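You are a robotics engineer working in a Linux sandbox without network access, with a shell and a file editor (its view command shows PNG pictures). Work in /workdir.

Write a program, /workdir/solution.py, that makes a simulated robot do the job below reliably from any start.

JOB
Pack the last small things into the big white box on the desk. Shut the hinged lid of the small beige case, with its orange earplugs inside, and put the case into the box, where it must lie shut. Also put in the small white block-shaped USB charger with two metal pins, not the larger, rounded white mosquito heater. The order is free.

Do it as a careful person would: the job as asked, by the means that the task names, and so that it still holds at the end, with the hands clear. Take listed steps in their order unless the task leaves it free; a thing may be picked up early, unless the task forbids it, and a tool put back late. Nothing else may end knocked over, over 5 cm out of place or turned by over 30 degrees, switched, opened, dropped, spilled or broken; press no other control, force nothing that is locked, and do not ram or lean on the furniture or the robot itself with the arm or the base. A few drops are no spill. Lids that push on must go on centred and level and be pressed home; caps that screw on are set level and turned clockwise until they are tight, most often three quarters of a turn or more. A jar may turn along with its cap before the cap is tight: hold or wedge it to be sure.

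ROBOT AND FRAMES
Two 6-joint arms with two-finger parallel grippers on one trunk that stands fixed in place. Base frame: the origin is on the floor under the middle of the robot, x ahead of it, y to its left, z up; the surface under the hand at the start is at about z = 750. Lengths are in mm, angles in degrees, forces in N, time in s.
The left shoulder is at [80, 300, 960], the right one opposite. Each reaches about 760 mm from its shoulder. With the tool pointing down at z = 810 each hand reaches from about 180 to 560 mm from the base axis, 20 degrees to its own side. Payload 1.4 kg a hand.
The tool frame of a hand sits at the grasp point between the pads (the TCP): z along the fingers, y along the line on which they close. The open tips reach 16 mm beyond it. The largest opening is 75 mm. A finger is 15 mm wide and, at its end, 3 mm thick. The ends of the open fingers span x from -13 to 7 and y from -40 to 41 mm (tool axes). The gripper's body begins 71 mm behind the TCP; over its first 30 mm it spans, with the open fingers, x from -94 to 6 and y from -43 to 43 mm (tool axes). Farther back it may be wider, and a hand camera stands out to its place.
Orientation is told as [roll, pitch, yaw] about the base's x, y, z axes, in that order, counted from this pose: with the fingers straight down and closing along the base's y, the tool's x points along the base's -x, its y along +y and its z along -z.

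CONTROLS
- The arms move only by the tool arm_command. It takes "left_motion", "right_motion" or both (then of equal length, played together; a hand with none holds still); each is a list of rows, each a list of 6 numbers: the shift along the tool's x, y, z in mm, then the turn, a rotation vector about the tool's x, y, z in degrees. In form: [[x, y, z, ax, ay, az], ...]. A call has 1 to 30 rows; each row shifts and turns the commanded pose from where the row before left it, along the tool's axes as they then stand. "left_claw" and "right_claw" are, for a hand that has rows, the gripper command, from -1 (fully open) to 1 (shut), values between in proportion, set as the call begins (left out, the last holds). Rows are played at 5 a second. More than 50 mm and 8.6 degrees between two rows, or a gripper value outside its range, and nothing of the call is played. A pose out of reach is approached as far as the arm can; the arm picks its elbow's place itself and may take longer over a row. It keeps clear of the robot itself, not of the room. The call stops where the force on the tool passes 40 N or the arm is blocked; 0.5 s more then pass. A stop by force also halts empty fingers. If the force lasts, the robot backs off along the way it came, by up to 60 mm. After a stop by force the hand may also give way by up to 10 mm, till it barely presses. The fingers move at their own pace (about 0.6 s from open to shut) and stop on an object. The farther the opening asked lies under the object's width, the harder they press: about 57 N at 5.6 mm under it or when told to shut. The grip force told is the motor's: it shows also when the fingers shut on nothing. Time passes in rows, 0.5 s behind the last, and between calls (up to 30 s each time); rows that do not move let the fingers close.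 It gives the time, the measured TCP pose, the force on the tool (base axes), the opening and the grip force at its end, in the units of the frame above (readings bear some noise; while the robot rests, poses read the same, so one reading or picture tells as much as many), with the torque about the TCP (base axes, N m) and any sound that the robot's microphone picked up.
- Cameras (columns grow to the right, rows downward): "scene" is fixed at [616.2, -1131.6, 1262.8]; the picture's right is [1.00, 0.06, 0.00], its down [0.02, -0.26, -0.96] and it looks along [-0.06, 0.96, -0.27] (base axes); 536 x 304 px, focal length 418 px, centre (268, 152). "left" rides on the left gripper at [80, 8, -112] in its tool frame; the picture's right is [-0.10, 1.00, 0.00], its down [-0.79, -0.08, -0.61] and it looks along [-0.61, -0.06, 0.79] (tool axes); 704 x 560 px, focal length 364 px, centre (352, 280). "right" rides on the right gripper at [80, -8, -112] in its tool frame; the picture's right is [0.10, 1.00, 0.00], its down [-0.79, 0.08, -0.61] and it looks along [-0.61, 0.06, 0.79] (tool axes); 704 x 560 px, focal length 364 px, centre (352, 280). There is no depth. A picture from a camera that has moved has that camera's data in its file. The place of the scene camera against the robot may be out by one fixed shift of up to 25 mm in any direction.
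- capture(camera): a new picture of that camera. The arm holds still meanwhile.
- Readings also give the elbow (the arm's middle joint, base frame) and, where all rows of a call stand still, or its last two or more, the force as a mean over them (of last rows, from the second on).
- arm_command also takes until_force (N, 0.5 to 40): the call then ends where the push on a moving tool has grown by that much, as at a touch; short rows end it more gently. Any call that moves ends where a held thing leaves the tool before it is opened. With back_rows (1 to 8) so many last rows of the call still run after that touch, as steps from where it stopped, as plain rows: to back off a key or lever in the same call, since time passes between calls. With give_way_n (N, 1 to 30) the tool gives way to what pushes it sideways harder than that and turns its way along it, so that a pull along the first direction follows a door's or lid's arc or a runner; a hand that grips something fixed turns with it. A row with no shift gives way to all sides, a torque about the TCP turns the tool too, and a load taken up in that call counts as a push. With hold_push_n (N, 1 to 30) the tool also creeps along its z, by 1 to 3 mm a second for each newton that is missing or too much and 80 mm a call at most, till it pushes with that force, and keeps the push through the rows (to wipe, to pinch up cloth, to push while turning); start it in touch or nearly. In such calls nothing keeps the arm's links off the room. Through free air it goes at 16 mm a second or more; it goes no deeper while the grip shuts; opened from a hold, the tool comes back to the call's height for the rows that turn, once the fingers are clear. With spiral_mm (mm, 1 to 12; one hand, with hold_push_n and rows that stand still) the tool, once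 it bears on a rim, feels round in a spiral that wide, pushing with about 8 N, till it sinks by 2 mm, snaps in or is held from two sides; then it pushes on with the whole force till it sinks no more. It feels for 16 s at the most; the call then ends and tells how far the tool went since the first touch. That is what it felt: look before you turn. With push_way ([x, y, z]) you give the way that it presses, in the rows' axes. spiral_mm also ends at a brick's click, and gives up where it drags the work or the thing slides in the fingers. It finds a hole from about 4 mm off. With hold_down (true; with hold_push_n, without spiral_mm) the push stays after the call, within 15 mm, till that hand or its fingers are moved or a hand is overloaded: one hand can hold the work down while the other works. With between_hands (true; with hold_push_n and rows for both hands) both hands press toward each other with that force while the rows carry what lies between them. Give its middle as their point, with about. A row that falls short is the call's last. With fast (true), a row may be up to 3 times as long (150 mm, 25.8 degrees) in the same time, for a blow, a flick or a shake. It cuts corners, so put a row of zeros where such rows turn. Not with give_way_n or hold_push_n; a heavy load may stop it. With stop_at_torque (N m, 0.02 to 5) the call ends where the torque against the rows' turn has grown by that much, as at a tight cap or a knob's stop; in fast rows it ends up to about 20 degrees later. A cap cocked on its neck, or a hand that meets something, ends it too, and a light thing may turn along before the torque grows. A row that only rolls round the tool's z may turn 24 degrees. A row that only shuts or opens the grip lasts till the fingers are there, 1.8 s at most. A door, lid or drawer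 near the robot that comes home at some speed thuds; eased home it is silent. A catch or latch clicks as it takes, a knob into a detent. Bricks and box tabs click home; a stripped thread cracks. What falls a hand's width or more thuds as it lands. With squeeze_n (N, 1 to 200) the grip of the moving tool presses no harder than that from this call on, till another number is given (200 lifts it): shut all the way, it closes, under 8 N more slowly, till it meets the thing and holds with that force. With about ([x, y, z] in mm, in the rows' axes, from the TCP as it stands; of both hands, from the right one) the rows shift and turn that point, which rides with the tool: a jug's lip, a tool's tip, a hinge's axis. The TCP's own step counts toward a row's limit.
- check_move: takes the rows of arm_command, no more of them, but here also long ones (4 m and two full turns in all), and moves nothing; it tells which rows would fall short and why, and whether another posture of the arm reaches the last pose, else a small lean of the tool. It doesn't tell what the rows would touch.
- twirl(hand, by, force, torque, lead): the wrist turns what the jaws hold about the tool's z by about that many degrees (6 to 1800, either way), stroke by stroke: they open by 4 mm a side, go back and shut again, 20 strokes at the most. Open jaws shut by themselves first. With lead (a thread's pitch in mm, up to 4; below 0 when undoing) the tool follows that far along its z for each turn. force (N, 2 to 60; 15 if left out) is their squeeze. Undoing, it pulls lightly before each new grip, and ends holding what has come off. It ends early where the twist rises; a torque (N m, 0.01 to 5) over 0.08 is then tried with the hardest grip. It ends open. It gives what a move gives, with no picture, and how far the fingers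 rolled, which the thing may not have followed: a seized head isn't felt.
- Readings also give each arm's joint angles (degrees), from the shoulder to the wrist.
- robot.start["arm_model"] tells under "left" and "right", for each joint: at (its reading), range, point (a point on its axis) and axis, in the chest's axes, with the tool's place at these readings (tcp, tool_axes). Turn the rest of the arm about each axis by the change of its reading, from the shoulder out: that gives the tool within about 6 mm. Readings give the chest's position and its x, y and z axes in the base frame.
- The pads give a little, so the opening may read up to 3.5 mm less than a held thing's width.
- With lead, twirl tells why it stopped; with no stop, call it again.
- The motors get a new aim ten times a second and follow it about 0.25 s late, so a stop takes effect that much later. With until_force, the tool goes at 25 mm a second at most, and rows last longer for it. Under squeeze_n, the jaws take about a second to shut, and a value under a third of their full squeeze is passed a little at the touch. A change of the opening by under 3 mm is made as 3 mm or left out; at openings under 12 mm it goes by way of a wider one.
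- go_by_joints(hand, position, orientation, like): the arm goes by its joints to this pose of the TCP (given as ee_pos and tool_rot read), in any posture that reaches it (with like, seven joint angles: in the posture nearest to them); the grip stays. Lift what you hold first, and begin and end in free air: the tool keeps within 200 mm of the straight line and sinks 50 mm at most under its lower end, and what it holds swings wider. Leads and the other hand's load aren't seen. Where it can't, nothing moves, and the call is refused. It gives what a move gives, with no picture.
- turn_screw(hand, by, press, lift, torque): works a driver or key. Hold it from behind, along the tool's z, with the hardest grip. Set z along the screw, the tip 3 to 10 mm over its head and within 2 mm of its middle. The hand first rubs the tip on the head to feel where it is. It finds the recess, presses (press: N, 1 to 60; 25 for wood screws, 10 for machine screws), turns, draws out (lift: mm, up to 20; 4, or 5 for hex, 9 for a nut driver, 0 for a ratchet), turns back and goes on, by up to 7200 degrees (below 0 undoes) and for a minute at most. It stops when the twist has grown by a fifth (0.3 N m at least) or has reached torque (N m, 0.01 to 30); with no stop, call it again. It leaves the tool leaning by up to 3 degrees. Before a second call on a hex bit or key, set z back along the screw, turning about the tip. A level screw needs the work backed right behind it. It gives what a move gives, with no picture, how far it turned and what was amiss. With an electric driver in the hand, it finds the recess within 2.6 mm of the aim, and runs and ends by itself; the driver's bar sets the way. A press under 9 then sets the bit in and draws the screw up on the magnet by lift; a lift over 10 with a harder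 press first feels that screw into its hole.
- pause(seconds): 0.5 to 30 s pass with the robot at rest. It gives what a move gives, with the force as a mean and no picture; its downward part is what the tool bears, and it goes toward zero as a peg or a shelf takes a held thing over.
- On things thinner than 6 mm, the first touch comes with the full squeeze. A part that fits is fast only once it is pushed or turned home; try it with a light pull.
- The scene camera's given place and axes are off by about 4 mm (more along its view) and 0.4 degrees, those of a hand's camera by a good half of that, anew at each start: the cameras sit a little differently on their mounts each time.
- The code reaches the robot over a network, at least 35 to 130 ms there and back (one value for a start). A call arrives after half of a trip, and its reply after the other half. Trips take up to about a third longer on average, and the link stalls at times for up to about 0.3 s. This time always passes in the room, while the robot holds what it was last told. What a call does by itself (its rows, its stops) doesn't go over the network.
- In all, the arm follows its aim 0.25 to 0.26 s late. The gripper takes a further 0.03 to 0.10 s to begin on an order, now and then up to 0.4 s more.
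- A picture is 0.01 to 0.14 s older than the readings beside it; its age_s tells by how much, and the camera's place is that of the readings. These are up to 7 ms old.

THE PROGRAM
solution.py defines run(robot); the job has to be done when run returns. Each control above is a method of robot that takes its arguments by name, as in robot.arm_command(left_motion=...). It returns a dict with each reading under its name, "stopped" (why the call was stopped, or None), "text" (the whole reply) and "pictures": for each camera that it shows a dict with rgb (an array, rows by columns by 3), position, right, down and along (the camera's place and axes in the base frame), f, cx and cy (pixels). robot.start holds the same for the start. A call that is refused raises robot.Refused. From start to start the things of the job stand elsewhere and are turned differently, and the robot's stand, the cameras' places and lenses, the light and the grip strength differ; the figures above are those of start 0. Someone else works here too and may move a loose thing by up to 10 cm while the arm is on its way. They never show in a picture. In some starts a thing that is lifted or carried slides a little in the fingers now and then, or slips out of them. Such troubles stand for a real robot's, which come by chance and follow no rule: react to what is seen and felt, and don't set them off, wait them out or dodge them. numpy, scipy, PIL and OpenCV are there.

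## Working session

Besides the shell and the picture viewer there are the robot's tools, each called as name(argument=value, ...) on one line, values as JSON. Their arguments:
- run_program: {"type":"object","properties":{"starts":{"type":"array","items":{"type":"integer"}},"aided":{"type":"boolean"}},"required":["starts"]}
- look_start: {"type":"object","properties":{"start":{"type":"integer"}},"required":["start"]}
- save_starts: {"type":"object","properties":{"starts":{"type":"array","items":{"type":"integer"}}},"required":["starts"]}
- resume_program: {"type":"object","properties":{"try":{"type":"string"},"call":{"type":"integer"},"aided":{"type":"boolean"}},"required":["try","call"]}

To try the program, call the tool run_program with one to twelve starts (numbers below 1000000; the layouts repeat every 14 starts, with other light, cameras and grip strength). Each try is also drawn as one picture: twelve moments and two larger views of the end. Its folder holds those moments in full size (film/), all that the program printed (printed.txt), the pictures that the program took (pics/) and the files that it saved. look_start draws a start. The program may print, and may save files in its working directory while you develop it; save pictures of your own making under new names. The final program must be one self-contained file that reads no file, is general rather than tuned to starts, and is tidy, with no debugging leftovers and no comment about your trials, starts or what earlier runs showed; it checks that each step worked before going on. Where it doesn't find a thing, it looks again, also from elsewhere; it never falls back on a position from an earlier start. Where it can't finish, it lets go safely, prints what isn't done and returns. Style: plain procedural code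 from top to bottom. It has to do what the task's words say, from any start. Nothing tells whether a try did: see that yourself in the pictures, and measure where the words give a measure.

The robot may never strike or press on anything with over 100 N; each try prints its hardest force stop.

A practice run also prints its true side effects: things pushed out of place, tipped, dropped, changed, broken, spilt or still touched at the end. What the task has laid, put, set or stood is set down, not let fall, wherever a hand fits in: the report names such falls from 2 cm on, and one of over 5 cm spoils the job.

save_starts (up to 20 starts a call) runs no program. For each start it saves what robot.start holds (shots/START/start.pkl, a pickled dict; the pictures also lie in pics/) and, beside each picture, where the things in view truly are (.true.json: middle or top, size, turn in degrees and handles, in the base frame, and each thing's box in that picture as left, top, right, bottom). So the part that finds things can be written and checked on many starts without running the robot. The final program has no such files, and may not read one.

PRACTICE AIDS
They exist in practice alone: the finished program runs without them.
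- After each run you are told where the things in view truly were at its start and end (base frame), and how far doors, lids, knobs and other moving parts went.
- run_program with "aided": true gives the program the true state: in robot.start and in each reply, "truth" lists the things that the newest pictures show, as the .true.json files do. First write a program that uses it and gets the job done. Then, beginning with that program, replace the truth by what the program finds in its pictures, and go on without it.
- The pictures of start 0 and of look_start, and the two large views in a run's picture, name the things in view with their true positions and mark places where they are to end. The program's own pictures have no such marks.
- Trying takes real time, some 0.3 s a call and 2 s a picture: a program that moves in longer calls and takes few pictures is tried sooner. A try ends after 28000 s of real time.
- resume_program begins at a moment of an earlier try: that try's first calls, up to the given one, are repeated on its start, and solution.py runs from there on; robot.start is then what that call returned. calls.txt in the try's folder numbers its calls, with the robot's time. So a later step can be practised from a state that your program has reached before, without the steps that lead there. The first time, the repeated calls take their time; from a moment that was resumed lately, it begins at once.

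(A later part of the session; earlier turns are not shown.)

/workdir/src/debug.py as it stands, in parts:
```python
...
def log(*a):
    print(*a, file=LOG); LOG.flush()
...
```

run_program(starts=[1], aided=true)

```text
start 1: the program ran to its end; ended at 256 s after 142 calls; force stops 0; side effects: none; picture: runs/010_start1/film.png
truly, at the start (base frame, mm): earplug case lid middle [508.0, 50.0, 785.0], turned to 100.0 degrees (shut 0.0, open 115.0); beige earplug case middle [480.0, 50.0, 757.0], turned -90.0 degrees; big white box middle [736.0, -13.0, 812.0], turned -91.0 degrees; white usb charger middle [500.0, -130.0, 763.0], turned -89.0 degrees; orange earplug middle [474.0, 50.0, 759.0], turned 0.0 degrees; orange earplug middle [486.0, 50.0, 759.0], turned -179.0 degrees; white carton of cotton pads middle [668.0, 122.0, 762.0], turned -91.0 degrees; flat white carton of floss middle [733.0, 121.0, 758.0], turned -91.0 degrees; thick white supply flex middle [614.0, 612.0, 738.0]; slim white toothbrush carton middle [739.0, 53.0, 762.0], turned -91.0 degrees; cap of the shampoo tube middle [722.0, 21.0, 767.0], turned -92.0 degrees
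truly, at the end (base frame, mm): earplug case lid middle [699.0, -85.0, 783.0], turned to -0.0 degrees (shut 0.0, open 115.0); beige earplug case middle [698.0, -89.0, 774.0], turned -94.0 degrees; big white box middle [736.0, -15.0, 812.0], turned -91.0 degrees; white carton of cotton pads middle [667.0, 121.0, 762.0], turned -91.0 degrees; orange earplug middle [697.0, -80.0, 772.0], turned 7.0 degrees; flat white carton of floss middle [732.0, 120.0, 758.0], turned -91.0 degrees; orange earplug middle [708.0, -81.0, 771.0], turned 155.0 degrees; thick white supply flex middle [614.0, 612.0, 738.0]; slim white toothbrush carton middle [739.0, 51.0, 762.0], turned -91.0 degrees; cap of the shampoo tube middle [722.0, 20.0, 767.0], turned -92.0 degrees
truly, parts that move: earplug case lid turns from 0 (shut) to 115 (open) degrees: 100 at the start, -0 to 100 on the way, -0 at the end; red switch of the socket block turns from -12 (shut) to 12 (open) degrees: -12 at the start, -12 to -12 on the way, -12 at the end
Not done: []
```

```bash
cd /workdir && cat > lg.sh <<'E'
#!/bin/bash
grep -v '^  box\|^  cost\|^  blob' $1/log.txt | sed 's/charger 500,-130,763 y-89 t90//; s/box 736,-13,812 y-91 t0//; s/array(//g; s/, dtype[^)]*)//; s/  */ /g' | cut -c1-${2:-170}
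E
chmod +x lg.sh; ./lg.sh runs/010_start1 | sed -n '22,150p'
```

```text
 travel hop 0 16.0 46.0 [471. 45. 866.]
 >15 t28 [471.2 44.7 865.1] F [-5. -4. -0.] w 0.0 38.7 lid 100 case 480,50,757 y-90 t0 
 @16 LOOK True {'case': ('case', [473. , 47.8, -0.7, 99.3, 2.9]), 0.96)}
 lid plan 90 40 0 0.0 2.4
 travel hop 0 1.0 22.0 [530. 39. 842.]
 >17 t31 [531.1 38.4 839.1] F [-2. 0. 0.] w 0.0 39.0 lid 100 case 480,50,757 y-90 t0 
 settle [ 1.2 -0.1 -3. ] 3.0 [-0. -0.3 -0.1 0.5 -0.3 -0.2] [-1. 1. -1. -1. -1. -1.] [0. 0. 0. 0. 0. 0.]
 >18 t33 [528.8 37.2 795.7] F [1. 0. 1.] w 0.0 38.1 lid 100 case 480,50,757 y-90 t0 
 settle [-1.1 -1.4 -4.4] 4.4 [ 0. -0.3 -0.3 0.1 -0.1 0.1] [-1. 1. 1. -1. -1. -1.] [0. 0. 0. 0. 0. 0.]
 >19 t34 [530.3 38.4 799.3] F [ 4. 3. -0.] w 0.0 39.1 lid 100 case 480,50,757 y-90 t0 
 settle [ 0.5 -0.1 -0.8] 0.8 [ 0. -0.1 0.1 0. -0. 0.1] [-1. -1. -1. -1. -1. -1.] [ 0. 0.3 0.3 0.1 -0.1 0.1]
 >20 t36 [506.8 36.9 792.1] F [ 2. -0. -2.] w 0.0 38.6 lid 90 case 477,51,757 y-92 t0 
 >21 t36 [500.9 37.8 798.2] F [ 6. 2. -2.] w 0.0 38.5 lid 86 case 476,51,757 y-94 t0 
 >22 t38 [493.9 36.5 800.1] F [ 7. 3. -1.] w 0.0 38.4 lid 80 case 475,51,757 y-95 t0 
 >23 t39 [487.2 36.7 800.2] F [ 7. 2. -1.] w 0.0 38.4 lid 78 case 470,52,757 y-98 t0 
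 >24 t40 [481.2 37.1 799.2] F [ 6. 3. -1.] w 0.0 39.0 lid 78 case 464,53,757 y-100 t0 
 >25 t41 [475.7 36.4 795.9] F [ 4. 1. -1.] w 0.0 38.7 lid 77 case 459,55,757 y-102 t0 
 >26 t42 [470.6 36.6 793.1] F [ 6. 3. -1.] w 0.0 39.2 lid 76 case 454,56,757 y-103 t0 
 >27 t43 [465.5 37.8 788. ] F [ 5. 2. -1.] w 0.0 38.4 lid 76 case 448,58,757 y-103 t0 
 >28 t44 [464.3 38.2 784.2] F [ 4. 2. -1.] w 0.0 38.8 lid 76 case 446,59,757 y-103 t0 
 >29 t45 [461.2 36.1 769.9] F [-5. -4. 2.] w 0.0 38.1 lid 78 case 440,60,757 y-103 t0 
 >30 t46 [460.6 36.8 769.9] F [-2. -1. 1.] w 0.0 38.4 lid 78 case 440,60,757 y-103 t0 
 >31 t48 [458.2 36. 813.1] F [ 2. 2. -1.] w 0.0 39.0 lid 78 case 436,60,757 y-106 t0 
 travel hop 0 3.0 27.0 [469. 42. 866.]
 >32 t51 [470.7 42.3 865.6] F [-6. -6. -1.] w 0.0 38.7 lid 78 case 436,60,757 y-106 t0 
 @33 LOOK True {'case': ('case', [430.8, 58.2, 344. , 78.2, 1.8]), 0.87)}
 travel hop 0 12.0 42.0 [427. 53. 866.]
 >34 t54 [428.1 52.1 863.9] F [5. 5. 1.] w 0.0 38.6 lid 78 case 436,60,757 y-106 t0 
 @35 LOOK True {'case': ('case', [430.7, 57.3, 343.5, 77.6, 3.2]), 0.91)}
 lid plan 90 20 0 0.0 1.0
 travel hop 0 3.0 21.0 [471. 40. 845.]
 >36 t56 [470.8 39.4 843.3] F [-5. -3. 0.] w 0.0 38.0 lid 78 case 436,60,757 y-106 t0 
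 settle [ 0. -0.2 -1.4] 1.4 [-0. -0.2 0.1 -0.1 -0.1 0.1] [-1. 1. -1. 1. -1. -1.] [0. 0. 0. 0. 0. 0.]
 >37 t58 [471.6 39.5 811.4] F [1. 1. 2.] w 0.0 38.7 lid 78 case 436,60,757 y-106 t0 
 settle [ 0.9 -0.1 -1.9] 1.9 [ 0. -0.3 0.1 0.2 -0.1 0.1] [-1. 1. 1. -1. -1. -1.] [0. 0. 0. 0. 0. 0.]
 >38 t59 [455. 44.7 808. ] F [ 5. 5. -1.] w 0.0 38.6 lid 78 case 436,60,757 y-106 t0 
 >39 t60 [447.8 45.5 806.9] F [ 6. 4. -1.] w 0.0 39.0 lid 77 case 435,61,757 y-106 t0 
 >40 t61 [441. 47.8 806.8] F [ 6. 4. -0.] w 0.0 38.6 lid 64 case 434,61,757 y-107 t0 
 >41 t62 [434.2 49.8 803.4] F [ 6. 4. -2.] w 0.0 38.8 lid 45 case 434,61,757 y-107 t0 
 >42 t63 [428.2 51.2 798.8] F [3. 2. 1.] w 0.0 38.5 lid 30 case 433,61,757 y-107 t0 
 >43 t64 [423.7 51.8 792.7] F [ 5. 3. -0.] w 0.0 38.6 lid 10 case 433,61,757 y-107 t0 
 >44 t65 [421.3 53.8 788.7] F [ 4. 4. -1.] w 0.0 38.6 lid -0 case 433,61,757 y-107 t0 {'heard': 'click'} 
 >45 t67 [421.4 54.2 786.3] F [4. 2. 7.] w 0.0 38.7 lid -0 case 434,62,757 y-107 t0 
 >46 t68 [421.4 54.2 786.3] F [4. 2. 6.] w 0.0 38.6 lid -0 case 434,62,757 y-107 t0 
 >47 t70 [423.1 53.9 835.8] F [-1. -0. -2.] w 0.0 38.7 lid -0 case 433,61,757 y-107 t0 
 travel hop 0 17.0 47.0 [427. 52. 866.]
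 >48 t72 [426.7 52.1 864.2] F [-2. -1. -3.] w 0.0 38.0 lid -0 case 433,61,757 y-107 t0 
 @49 LOOK True {'case': ('case', [429.4, 59.1, 162. , 0.5, 0.3]), 0.9)}
 grip plan 180 41 0.0 19.0
 travel hop 0 3.0 33.0 [424. 61. 819.]
 >50 t76 [424.6 62.7 820.5] F [ 3. 4. -1.] w 74.3 0.1 lid -0 case 433,61,757 y-107 t0 
 @51 LOOK True {}
 travel hop 0 4.0 34.0 [426. 54. 866.]
 >52 t81 [428. 55.1 871.7] F [ 2. 1. -0.] w 0.0 36.7 lid -0 case 433,61,757 y-107 t0 
 @53 LOOK True {'case': ('case', [429.2, 59.8, 162. , 0.4, 0.2]), 0.88)}
 grip plan 180 41 0.0 19.0
 travel hop 0 4.0 34.0 [423. 62. 819.]
 >54 t86 [425.2 63.7 823. ] F [ 1. -1. -0.] w 75.0 0.0 lid -0 case 433,61,757 y-107 t0 
 @55 LOOK True {}
 travel hop 0 7.0 37.0 [425. 54. 866.]
 >56 t91 [425.8 56.1 873. ] F [-2. -0. -1.] w 0.0 38.4 lid -0 case 433,61,757 y-107 t0 
 @57 LOOK True {'case': ('case', [429. , 59.5, 162.1, 0. , 0.1]), 0.88)}
 grip plan 180 41 0.0 19.0
 travel hop 0 5.0 35.0 [423. 61. 819.]
 >58 t95 [426. 62.6 824.1] F [ 1. 1. -0.] w 75.0 0.2 lid -0 case 433,61,757 y-107 t0 
 @59 LOOK True {'case': ('case', [427.1, 57.8, 162.6, 2.2, -1.4]), 0.66)}
 grip plan 180 41 0.0 18.0
 travel hop 0 20.0 50.0 [421. 60. 800.]
 >60 t97 [422.2 59.1 798.2] F [-1. 1. 1.] w 75.0 0.1 lid -0 case 433,61,757 y-107 t0 
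 settle [ 0.9 -0.5 -1.4] 1.4 [ 0. -0.3 0.2 -0. -0.2 0.1] [ 1. 1. 1. -1. 1. -1.] [0. 0. 0. 0. 0. 0.]
 >61 t99 [422.6 58.8 765.9] F [0. 1. 2.] w 75.0 0.0 lid -0 case 433,61,757 y-107 t0 
 settle [ 1.3 -0.9 -1.6] 1.6 [ 0.1 -0.3 0.2 0.1 -0.2 0.2] [ 1. 1. 1. -1. 1. -1.] [0. 0. 0. 0. 0. 0.]
 >62 t101 [422.3 59.4 765. ] F [-3. -4. 1.] w 53.4 30.3 lid -0 case 434,62,757 y-107 t0 
 >63 t103 [422.3 59.4 765. ] F [-2. -3. 0.] w 53.4 31.7 lid -0 case 434,62,757 y-107 t0 
 >64 t105 [421.8 57.5 813.3] F [ 1. -1. -2.] w 53.4 30.7 lid 0 case 432,60,805 y-107 t1 
 travel hop 0 24.0 54.0 [565. -93. 962.]
 >65 t109 [566.5 -93. 959.3] F [-1. -1. -1.] w 53.4 31.1 lid 0 case 579,-88,950 y-91 t7 
 @66 LOOK True {}
 travel hop 0 8.0 38.0 [655. -98. 931.]
 >67 t111 [656.1 -96.9 928.1] F [-8. -2. -2.] w 53.4 30.8 lid 0 case 669,-89,920 y-90 t9 
 @68 LOOK True {}
 travel hop 0 7.0 37.0 [687. -99. 913.]
 >69 t114 [687.5 -97.8 908.8] F [-6. -2. -1.] w 53.4 30.7 lid 0 case 697,-91,901 y-90 t10 
 settle [ 0.2 1.6 -4. ] 4.0 [-0.2 -0.4 0.1 0.2 -0.2 -0.1] [-1. 1. -1. 1. -1. -1.] [0. 0. 0. 0. 0. 0.]
 >70 t115 [687.6 -99.6 919. ] F [-2. -1. -0.] w 53.4 30.9 lid 0 case 695,-93,909 y-90 t10 
 settle [ 0.3 -0.3 6.2] 6.2 [ 0.1 0.4 0.3 -0.3 0.3 0.1] [-1. -1. -1. 1. -1. -1.] [-0.2 0.2 0.1 0.2 -0.2 -0.1]
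 >71 t116 [ 685.5 -100. 902. ] F [-5. -1. -0.] w 53.4 31.0 lid 0 case 695,-94,893 y-90 t8 
 settle [ -1.8 -0.6 -10.8] 10.8 [ 0. -0.8 -0.3 -0.2 0.1 0.3] [-1. 1. 1. -1. 1. -1.] [-0.1 -0. -0.1 0.3 -0.3 -0. ]
 >72 t117 [689.2 -99.9 927.7] F [-4. -2. 0.] w 53.4 30.7 lid 0 case 698,-94,918 y-90 t11 
 settle [ 1.9 -0.6 14.9] 14.9 [ 0.1 0.9 0.7 -0.1 0. 0.1] [-1. -1. -1. -1. 1. 1.] [-0.1 -0.1 0.1 0.1 -0.2 -0.2]
 >73 t119 [ 683.3 -100.8 884.6] F [9. 3. 1.] w 53.4 30.8 lid 0 case 693,-95,874 y-91 t7 
 settle [ -4. -1.5 -28.1] 28.1 [ 0. -2. -0.9 0.2 0. -0.1] [-1. 1. 1. -1. 1. 1.] [ 0. 0.2 0.3 -0.1 -0.2 -0.1]
 travel hop 10 3.0 32.0 [424. 59. 816.]
 REBASE [ 0. -1.1 -2.1 0.9 -0.2 -0.2]
 >74 t124 [425.8 59.9 828.6] F [0. 1. 1.] w 53.4 30.7 lid 0 case 434,65,822 y-106 t2 
 settle [ 2.2 1.1 12.2] 12.2 [-0.2 1.6 -0.6 0.7 -1. 0.5] [1. 1. 1. 1. 1. 1.] [0. 0. 0. 0. 0. 0.]
 >75 t125 [423.8 55.3 815.4] F [-3. -4. 1.] w 53.4 30.6 lid 0 case 432,60,809 y-107 t1 
 settle [ 0.2 -3.4 -1. ] 3.4 [ 0.1 0. -0.4 -0. -0.4 0.4] [-1. 1. -1. 1. -1. 1.] [-0.1 1.6 -0.1 0.7 -0.7 0.5]
 >76 t126 [424.3 57.6 814.8] F [-5. -7. 0.] w 53.4 31.2 lid 0 case 432,62,809 y-107 t0 
 settle [ 0.7 -1.2 -1.5] 1.5 [ 0.1 -0.2 0.1 -0.1 -0.1 -0. ] [-1. 1. -1. 1. -1. 1.] [ 0. 1.6 -0.5 0.7 -1.1 0.9]
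 >77 t129 [425.9 58.4 764.5] F [-1. -2. 1.] w 53.4 30.8 lid 0 case 434,63,759 y-107 t0 
 >78 t130 [425.9 58.4 764.5] F [-2. -2. 0.] w 73.4 0.0 lid -0 case 434,63,757 y-107 t0 
 >79 t132 [427.8 60.3 824.3] F [ 0. -0. -2.] w 73.4 0.1 lid -0 case 434,63,757 y-107 t0 
 travel hop 0 44.0 74.0 [ 380. -100. 980.]
 REBASE [ 0.1 1.6 -0.5 1.4 -0.9 0.9]
 >80 t135 [ 376.1 -100. 981. ] F [-3. -2. -3.] w 0.0 21.8 lid -0 case 434,63,757 y-107 t0 
 @81 LOOK True {'case': ('case', [431.5, 57.5, 342.1, -0.9, 0. ]), 0.94), 'charger': ('char', [ 495.3, -143.1, 90.3, 0. , 0. ]), 0.9)}
 travel hop 0 50.0 80.0 [428. 52. 866.]
 >82 t139 [426.3 51.4 866.4] F [-5. -4. -0.] w 0.0 22.1 lid -0 case 434,63,757 y-107 t0 
 @83 LOOK True {'case': ('case', [429.4, 60.4, 162.2, -0.5, -0. ]), 0.9)}
 grip plan 180 41 0.0 19.0
 travel hop 0 4.0 34.0 [424. 62. 819.]
 >84 t144 [422.4 62.3 821.4] F [ 3. 5. -0.] w 74.5 0.1 lid -0 case 434,63,757 y-107 t0 
 @85 LOOK True {'case': ('case', [429.7, 57.8, 162. , 2.4, -1.7]), 0.62)}
 grip plan 180 41 0.0 17.0
 travel hop 0 19.0 49.0 [424. 60. 799.]
 >86 t146 [423.4 58.9 803.7] F [-1. -1. 2.] w 74.5 0.1 lid -0 case 434,63,757 y-107 t0 
 settle [-0.5 -0.8 4.4] 4.4 [-0. 0.8 -0.5 -0.1 -0.1 -0.3] [-1. 1. 1. -1. 1. 1.] [0. 0. 0. 0. 0. 0.]
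 >87 t147 [422. 57.5 793.1] F [-4. -4. 1.] w 74.5 0.1 lid -0 case 434,63,757 y-107 t0 
 settle [-1.9 -2.2 -6.1] 6.1 [-0.1 -0.5 -0.4 0.2 -0.2 -0.2] [-1. 1. -1. -1. 1. -1.] [-0. 0.8 0. -0.1 -0.1 0.1]
 >88 t148 [425.2 60.2 800.5] F [-2. -3. -1.] w 74.5 0.1 lid -0 case 434,63,757 y-107 t0 
 settle [1.3 0.5 1.2] 1.3 [ 0. -0.2 0.6 -0.4 -0.2 0.1] [-1. -1. -1. 1. -1. -1.] [-0.1 0.9 -0.4 -0.3 0.1 -0. ]
 >89 t150 [423.8 57.7 763.7] F [-1. -0. 2.] w 74.5 0.2 lid -0 case 434,63,757 y-107 t0 
 settle [-0.1 -2. -3.5] 3.5 [ 0.1 -0.4 -0.2 0.2 -0.2 0. ] [-1. 1. 1. -1. -1. -1.] [-0.1 0.9 -0.4 -0.3 0.1 -0. ]
 >90 t152 [423.3 59. 764.9] F [ 0. 1. -1.] w 74.5 0.1 lid -0 case 434,63,757 y-107 t0 
 settle [-0.6 -0.7 -2.4] 2.4 [-0. -0.3 -0.1 0.1 -0.1 0. ] [-1. -1. -1. 1. -1. -1.] [-0. 1.2 -0. -0.4 -0.2 -0. ]
 >91 t154 [423. 58. 764.8] F [-2. -3. -0.] w 53.1 31.7 lid 0 case 433,62,758 y-107 t0 
 >92 t155 [422.6 57.4 763.9] F [-4. -6. 0.] w 53.1 31.2 lid 0 case 433,61,758 y-107 t0 
 >93 t157 [421. 56.3 806.2] F [ 0. 1. -3.] w 53.1 31.9 lid 0 case 431,59,799 y-107 t1 
```

```bash
cd /workdir; ls; ls runs; wc -l src/*.py; cat src/p1_geometry.py src/p2_box.py
```

```text
base.py
build.py
data.py
dev.py
exp.py
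fit0.png
fit11.png
fit13.png
fit2.png
fit3.png
fit4.png
fit5.png
fit7.png
fit9.png
fits.pkl
lg.sh
m.png
m_scene.png
mont.py
opt1.py
pics
poses.py
runs
shots
solution.py
src
start0
summ.py
t1.py
t10.py
t11.py
t12.py
t13.py
t14.py
t15.py
t16.py
t17.py
t18.py
t19.py
t2.py
t20.py
t3.py
t4.py
t5.py
t6.py
t7.py
t8.py
t9.py
things.pkl
vis.py
vis2.py
x1.py
002_start1
003_start4
004_start1
005_start1
006_start3
007_start0
007_start11
007_start13
007_start2
007_start4
007_start5
007_start7
007_start9
008_start1
009_start1
010_start1
   32 src/debug.py
  149 src/p1_geometry.py
  240 src/p2_box.py
  166 src/p3_things.py
  245 src/p4_motion.py
  267 src/p5_task.py
 1099 total
"""Shut the earplug case and pack it and the USB charger into the white box.

The arm's readings are off by some degrees, so the box, whose size is known, serves as a
calibration target: every picture that shows its edges refines a model of where the hand
really is. Things are found by fitting their outlines, and moves are checked against a
sphere model of the hand before they are made. Lengths are in mm, angles in degrees.
"""
import cv2
import numpy as np
from scipy.optimize import least_squares, minimize
from scipy.spatial.transform import Rotation

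DESK = 750.0
UP = np.array([0.0, 0.0, 1.0])
BOX = np.array([228.0, 303.0, 125.0])
WALL = 3.0
TRAY = (41.5, 53.5, 15.0)
LID = (41.5, 53.5, 5.5)
HINGE = np.array([21.0, 0.0, 15.0])
BLOCK = (36.0, 28.0, 26.0)
PIN_LENGTH = 16.0

JOINTS = [0, 1, 3, 4, 5, 6]
# Expected size of each calibration term: the joints' offsets, gains and bends, the
# camera's shift and turn on its mount, and the height and tilt of the stand.
CAL_SPREAD = np.r_[0.01, 3, 3, 4, 3, 4, 0.4, 1, 1, 1, 0.5, 0.3, 0.1, 0.5, 0.5, 0.4, 0.2, 0.1,
                   1.3, 1.3, 1.3, 0.2, 0.2, 0.2, 10, 1.2, 1.2]


# ---------------------------------------------------------------- geometry and kinematics

def turn(axis, degrees):
    """Rotation matrices about one unit axis."""
    a = np.radians(np.asarray(degrees, float))[..., None, None]
    x, y, z = axis
    k = np.array([[0, -z, y], [z, 0, -x], [-y, x, 0]])
    return np.eye(3) + np.sin(a) * k + (1 - np.cos(a)) * (k @ k)


def rotation(vector):
    return Rotation.from_rotvec(np.radians(vector)).as_matrix()


def rotation_vector(matrix):
    return np.degrees(Rotation.from_matrix(matrix).as_rotvec())


def flip(matrix):
    return np.swapaxes(matrix, -1, -2)


def apply(matrix, vector):
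    return (matrix @ np.asarray(vector)[..., None])[..., 0]


def wrap(angle, period=360.0):
    return (angle + period / 2) % period - period / 2


def tool_axes(heading, lean, roll=0.0):
    """Tool axes with the fingers leaning from straight down toward the heading."""
    return turn(UP, heading) @ turn((0, 1, 0), -np.asarray(lean)) @ turn((1, 0, 0), roll) @ np.diag([-1.0, 1, -1])


def on_desk(place):
    """Origin and axes of something that stands on the desk at (x, y, yaw)."""
    place = np.asarray(place, float)
    return place[..., :3] * [1, 1, 0] + DESK * UP, turn(UP, place[..., 2])


def new_arm(robot, hand, reply):
    model = robot.start["arm_model"][hand]
    side = 1 if hand == "left" else -1
    chest = np.array(robot.start["chest position"])
    axes = np.array(model["axis"])[JOINTS]
    arm = {"robot": robot, "hand": hand, "side": side, "reply": reply,
           "at": np.array(model["at"])[JOINTS], "range": np.array(model["range"], float)[JOINTS],
           "points": np.array(model["point"])[JOINTS] + chest,
           "axes": axes / np.linalg.norm(axes, axis=1)[:, None],
           "tcp": np.array(model["tcp"]) + chest,
           "tool": Rotation.from_matrix(np.array(model["tool_axes"]).T).as_matrix(),
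           "middle": np.array([-20.0 * side, 45, 60, 45, 90, 0]),
           "cal": np.zeros(len(CAL_SPREAD)), "views": [], "boxes": [], "things": {}, "load": None,
           "cost": 0.0, "wood": -0.4}
    arm["range"] += [2, -2]
    arm["range"][2, 0] = 24  # the elbow is never stretched straight
    arm["home"] = arm["goal"] = arm["aim"] = joints(arm)
    arm["slack"] = arm["offset"] = np.zeros(6)
    return arm


def joints(arm):
    return np.array(arm["reply"][arm["hand"] + "_joint angles"])[JOINTS]


def grip_width(arm):
    return arm["reply"][arm["hand"] + "_grip_width"]


def chain(arm, q):
    """The tool's pose as the robot reads it at joint angles q, and each joint's point and axis."""
    R = np.broadcast_to(np.eye(3), q.shape[:-1] + (3, 3))
    t = np.zeros(q.shape[:-1] + (3,))
    points, axes = [], []
    for i, (point, axis) in enumerate(zip(arm["points"], arm["axes"])):
        points.append(R @ point + t)
        axes.append(R @ axis)
        R = R @ turn(axis, q[..., i] - arm["at"][i])
        t = points[-1] - R @ point
    return R @ arm["tcp"] + t, R @ arm["tool"], np.stack(points, -2), np.stack(axes, -2)


def true_chain(arm, q, cal):
    """The same as chain, but where the arm really is according to a calibration."""
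    u = (q - arm["middle"]) / 45
    p, R, points, axes = chain(arm, q + cal[:6] + cal[6:12] * u + cal[12:18] * u * u)
    tilt = rotation([cal[25], cal[26], 0])
    pivot = np.array([500, 0, DESK])
    shift = pivot - tilt @ pivot + cal[24] * UP
    return p @ tilt.T + shift, tilt @ R, points @ tilt.T + shift, axes @ tilt.T


def hand_pose(arm):
    return true_chain(arm, joints(arm), arm["cal"])[:2]


def joint_step(arm, q, p, R, damping):
    """How far the tool at q is from the poses (p, R), and the change of the joints that leads there."""
    p_now, R_now, points, axes = true_chain(arm, q, arm["cal"])
    twist = rotation_vector((R @ flip(R_now)).reshape(-1, 3, 3)).reshape(p_now.shape)
    error = np.concatenate([p - p_now, 120 * np.radians(twist)], -1)
    J = np.concatenate([np.cross(axes, p_now[..., None, :] - points), 120 * axes], -1)
    step = np.linalg.solve(J @ flip(J) + damping ** 2 * np.eye(6), J @ error[..., None])[..., 0]
    return np.abs(error).max(-1), np.degrees(step)


def solve(arm, p, R, seed=None):
    """Joint angles that really bring the tool to the poses (p, R), and whether they do."""
    q = np.zeros(np.broadcast_shapes(np.shape(p)[:-1], np.shape(R)[:-2]) + (6,))
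    q += arm["middle"] if seed is None else seed
    for _ in range(40):
        miss, step = joint_step(arm, q, p, R, 2)
        if miss.max() < 0.05:
            break
        step *= np.minimum(1, 20 / (np.abs(step).max(-1, keepdims=True) + 1e-9))
        q = np.clip(q + step, *arm["range"].T)
    return q, miss < 0.5


# ---------------------------------------------------------------- pictures

def project(view, camera, points):
    eye, axes = camera
    local = (points - eye) @ axes.T
    return local[..., :2] / np.maximum(local[..., 2:], 5) * view["f"] + view["centre"]


def sample(image, pixels):
    grid = np.clip(pixels, -9, 2000).astype(np.float32).reshape(len(pixels), -1, 2)
    return cv2.remap(image, grid, None, cv2.INTER_LINEAR, borderMode=cv2.BORDER_CONSTANT).reshape(pixels.shape[:-1])


def cover(view, camera, bodies, grow):
    """Mask of the pixels that these convex bodies take up."""
    mask = np.zeros(view["blue"].shape, np.uint8)
    for points in bodies:
        pixels = np.clip(project(view, camera, np.array(points, float)), -5000, 5000)
        cv2.fillConvexPoly(mask, cv2.convexHull(np.int32(np.rint(pixels))), 1)
    return cv2.dilate(mask, np.ones((2 * grow + 1, 2 * grow + 1), np.uint8)) > 0


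def make_view(arm, picture):
    """Colour maps of a hand camera's picture, its place on the hand, and what the hand hides."""
    p, R = chain(arm, joints(arm))[:2]
    axes = Rotation.from_matrix([picture["right"], picture["down"], picture["along"]]).as_matrix()
    rgb = cv2.GaussianBlur(picture["rgb"].astype(np.float32), (0, 0), 0.8) + 3
    view = {"q": joints(arm), "f": picture["f"], "centre": np.array([picture["cx"], picture["cy"]]) - 0.5,
            "mount": (R.T @ (picture["position"] - p), axes @ R), "rgb": rgb,
            "blue": np.log(rgb[..., 2] / rgb[..., 1]), "red": np.log(rgb[..., 0] / rgb[..., 1]),
            "light": np.log(cv2.GaussianBlur(picture["rgb"].mean(2, np.float32), (0, 0), 0.6) + 8)}
    finger = [(3, -1, 15), (3, 4, 15), (-8, -1, 15), (-8, 4, 15), (8, -1, -64), (8, 27, -64), (6, 20, -50),
              (-80, -1, -60), (-80, 27, -60)]
    bodies = [[(x, y, z) for x in (9, -90) for y in (-45, 45) for z in (-64, -100)]]
    bodies += [[(x, s * (grip_width(arm) / 2 + y), z) for x, y, z in finger] for s in (-1, 1)]
    if arm["load"] is not None:
        bodies.append(arm["load"])
    hidden = cover(view, view["mount"], bodies, 5)
    hidden[:3] = hidden[-3:] = hidden[:, :3] = hidden[:, -3:] = True
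    view["free"] = np.float32(~hidden)
    lit = ~hidden & (rgb[..., 1] > 30)
    if lit.any():
        arm["wood"] = min(arm["wood"], np.percentile(view["blue"][lit], 15))
    view["wood"] = arm["wood"]
    view["pale"] = rgb[..., 2] - np.exp(view["wood"]) * rgb[..., 1]
    return view


def cameras(arm, q, mount, cal):
    """Place and axes (rows: right, down, along) of the hand's camera at joint angles q."""
    p, R = true_chain(arm, q, cal)[:2]
    return p + apply(R, cal[18:21] + mount[0]), mount[1] @ flip(R @ rotation(cal[21:24]))


def camera_of(arm, view):
    return cameras(arm, view["q"], view["mount"], arm["cal"])


def seen_from(camera, place):
    """The camera in the frame of something that stands on the desk."""
    origin, axes = on_desk(place)
    return apply(flip(axes), camera[0] - origin), camera[1] @ axes


# ---------------------------------------------------------------- the box and the calibration

CORNERS = np.array([[-1, -1, 0], [1, -1, 0], [1, 1, 0], [-1, 1, 0]], float)


def box_edges(eye):
    """The edges in view: the bright rim, and the steps from wood to white round the walls."""
    top = BOX[2] * UP
    foot, rim = CORNERS * BOX / 2, CORNERS * (BOX - WALL) / 2 + top
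    seen = [(eye - foot[i]) @ (CORNERS[i] + CORNERS[(i + 1) % 4]) > 5 for i in range(4)]
    edges = []
    for i in range(4):
        j = (i + 1) % 4
        if eye[2] > BOX[2] + 15 or seen[i]:
            edges.append((rim[i], rim[j], True))
        if seen[i]:
            edges.append((foot[j], foot[i], False))
        if seen[i] and not seen[i - 1]:
            edges.append((foot[i], foot[i] + top, False))
        if seen[i] and not seen[j]:
            edges.append((foot[j] + top, foot[j], False))
    return edges


def trace_box(view, camera, reach):
    """Finds the box's edges within reach pixels of where the camera expects them.

    Gives rows of (point on the box, normal and offset of its line in the picture, weight),
    the summed weight of the edges found, and the most that this sum could be.
    """
    marks, score, possible = [], 0.0, 0.0
    offsets = np.linspace(-reach, reach, 41)
    first, last = np.mgrid[:41, :41]
    for a, b, is_rim in box_edges(camera[0]):
        points = a + np.linspace(0.04, 0.96, 60)[:, None] * (b - a)
        pixels, depth = project(view, camera, points), (points - camera[0]) @ camera[1][2]
        shown = (sample(view["free"], pixels) > 0.99) & (depth > 20)
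        points, pixels, depth = points[shown], pixels[shown], depth[shown]
        length = np.linalg.norm(pixels[-1] - pixels[0]) if len(pixels) >= 8 else 0
        if length < 25:
            continue
        along = (pixels[-1] - pixels[0]) / length
        normal = np.array([-along[1], along[0]])
        share = (pixels - pixels[0]) @ along / length
        grid = pixels[:, None] + offsets[:, None] * normal
        if is_rim:
            aside = (1.5 + 0.56 * WALL * view["f"] / depth)[:, None, None] * normal
            beside = np.maximum(sample(view["light"], grid + aside), sample(view["light"], grid - aside))
            response = (sample(view["light"], grid) - beside) / 0.25
        else:
            response = (sample(view["blue"], grid + 1.5 * normal) - sample(view["blue"], grid - 1.5 * normal)) / 0.5
        response = np.sqrt(np.clip(response, 0, 1) * sample(view["free"], grid))
        line = np.rint(first[..., None] * (1 - share) + last[..., None] * share).astype(int)
        votes = response[np.arange(len(share)), line].mean(-1) - 0.02 * np.abs(first - last) * reach / length
        i, j = np.unravel_index(votes.argmax(), votes.shape)
        size = min(1, np.sqrt(len(share) / 30 * length / 120))
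        possible += size
        if votes[i, j] < 0.4:
            continue
        peak = np.maximum(votes - 0.9 * votes[i, j], 0) * (np.abs(first - i) + np.abs(last - j) < 14)
        for end, index in ((0, first), (-1, last)):
            offset = (peak * offsets[index]).sum() / peak.sum()
            marks.append(np.r_[points[end], normal, pixels[end] @ normal + offset, votes[i, j] * size])
        score += votes[i, j] * size
    return np.array(marks).reshape(-1, 7), score, possible


def mark_errors(pixels, marks):
    return ((pixels * marks[:, 3:5]).sum(1) - marks[:, 5]) * marks[:, 6]


def follow_box(view, camera, box, reaches=(30, 15, 6, 3)):
    """Nudges the camera till the outline of a box near this place lies on the picture's edges."""
    eye, axes = seen_from(camera, box)
    nudge = np.zeros(6)

    def nudged(x):
        return eye + x[:3], rotation(x[3:]) @ axes

    for reach in reaches:
        marks, score, possible = trace_box(view, nudged(nudge), reach)
        if not len(marks):
            break
        nudge = least_squares(lambda x: np.r_[2 * mark_errors(project(view, nudged(x), marks[:, :3]), marks),
                                              x / [20, 20, 20, 5, 5, 5]], nudge, loss="soft_l1", max_nfev=30).x
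    miss = mark_errors(project(view, nudged(nudge), marks[:, :3]), marks)
    score -= 0.05 * np.minimum(miss ** 2, 4).sum() + 0.1 * (nudge[2] / 20) ** 2
    return {"box": np.array(box, float), "marks": marks, "score": score, "possible": possible}


def search_box(view, camera):
    """Tries the box everywhere on the desk, and traces it where its walls, foot and rim fit best."""
    def near(mask):
        distance = cv2.distanceTransform(np.uint8(~mask), cv2.DIST_L2, 3)
        return np.exp(-distance / 10) * view["free"]

    window = np.ones((7, 7), np.uint8)
    lit = (view["light"] > np.log(35)) & (view["free"] > 0)
    white = (view["blue"] > view["wood"] + 0.35) & lit
    steps = near(white & (cv2.morphologyEx(view["blue"], cv2.MORPH_GRADIENT, window) > 0.3))
    ridges = near(white & (cv2.morphologyEx(view["light"], cv2.MORPH_TOPHAT, window) > 0.12))
    white = cv2.GaussianBlur((2 * np.float32(white) - 1) * view["free"], (0, 0), 3)
    places = np.mgrid[520:960:20, -360:361:20, -90:90:7.5].reshape(3, -1).T
    eyes, axes = seen_from(camera, places)

    def mean_at(image, points):
        local = (points - eyes[:, None]) @ flip(axes)
        return sample(image, local[..., :2] / np.maximum(local[..., 2:], 5) * view["f"] + view["centre"]).mean(1)

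    merit = np.zeros(len(places))
    for a, b in zip(CORNERS, np.roll(CORNERS, -1, 0)):
        foot = np.linspace(a, b, 10) * BOX / 2
        facing = (eyes - foot[0]) @ (a + b) > 5
        merit += 0.5 * mean_at(white, foot + 60 * UP) + mean_at(ridges, foot + BOX[2] * UP)
        merit += facing * (mean_at(steps, foot) - np.maximum(mean_at(white, foot + 12 * (a + b)), -0.5) - 0.5)
    fits = []
    for _ in range(12):
        place = places[merit.argmax()]
        fits.append(follow_box(view, camera, place, (40, 30, 15, 6, 3)))
        merit[(np.abs(places[:, :2] - place[:2]).max(1) < 35) & (np.abs(wrap(places[:, 2] - place[2], 180)) < 12)] = -9
    return max(fits, key=lambda fit: fit["score"])


def calibrate(arm, views, boxes):
    """The calibration and the box's places (one for each time it was moved) that best explain the views."""
    marks = np.concatenate([view["marks"] for view in views])
    owner = np.concatenate([[k] * len(view["marks"]) for k, view in enumerate(views)])
    q, stand = np.array([view["q"] for view in views]), [view["stand"] for view in views]
    mounts = [np.array([view["mount"][k] for view in views]) for k in (0, 1)]
    boxes, count = np.array(boxes), len(CAL_SPREAD)

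    def errors(x):
        places = x[count:].reshape(-1, 3)
        eyes, axes = seen_from(cameras(arm, q, mounts, x[:count] * CAL_SPREAD), places[stand])
        local = apply(axes[owner], marks[:, :3] - eyes[owner])
        pixels = local[:, :2] / np.maximum(local[:, 2:], 5) * views[0]["f"] + views[0]["centre"]
        miss = mark_errors(pixels, marks)
        return np.r_[miss / (1 + miss ** 2 / 4) ** 0.25, x[:count], (places - boxes).ravel() / 100]

    fit = least_squares(errors, np.r_[arm["cal"] / CAL_SPREAD, boxes.ravel()], max_nfev=30, x_scale="jac")
    return fit.x[:count] * CAL_SPREAD, list(fit.x[count:].reshape(-1, 3)), fit.cost


def learn(arm, view):
    """Refines the calibration by the box's edges in a view, and notices if the box was moved."""
    camera = camera_of(arm, view)
    fit = {"score": 0, "possible": 9}
    if arm["boxes"]:
        fit = follow_box(view, camera, arm["boxes"][-1], (30, 15, 6, 3) if len(arm["views"]) < 5 else (15, 6, 3))
    if fit["possible"] > 3 and fit["score"] < 0.7 * fit["possible"]:
        other = search_box(view, camera)
        if other["score"] > max(2.8, fit["score"] + 0.8):
            fit = other
    log("  box %.1f of %.1f" % (fit["score"], fit["possible"]))  #D
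    if fit["score"] < 1.5:
        return False
    entry = {key: view[key] for key in ("q", "mount", "f", "centre")}
    entry["marks"] = fit["marks"]
    options = []
    if arm["boxes"]:
        if abs(wrap(fit["box"][2] - arm["boxes"][-1][2])) > 90:
            entry["marks"] = fit["marks"] * [-1, -1, 1, 1, 1, 1, 1]
            fit["box"][2] = wrap(fit["box"][2] + 180)
        options.append((arm["views"], arm["boxes"]))
    if fit["score"] > 2.8:
        options.append((arm["views"], arm["boxes"] + [fit["box"]]) if len(arm["views"]) > 3 else ([], [fit["box"]]))
    for views, boxes in options:
        entry["stand"] = len(boxes) - 1
        cal, boxes, cost = calibrate(arm, views + [entry], boxes)
        log("  cost %.1f -> %.1f" % (arm["cost"], cost), np.round(boxes[-1], 1), len(boxes), len(views))  #D
        if cost < arm["cost"] + 25:
            arm.update(cal=cal, boxes=boxes, cost=cost, views=views + [entry])
            return True
    return False
```

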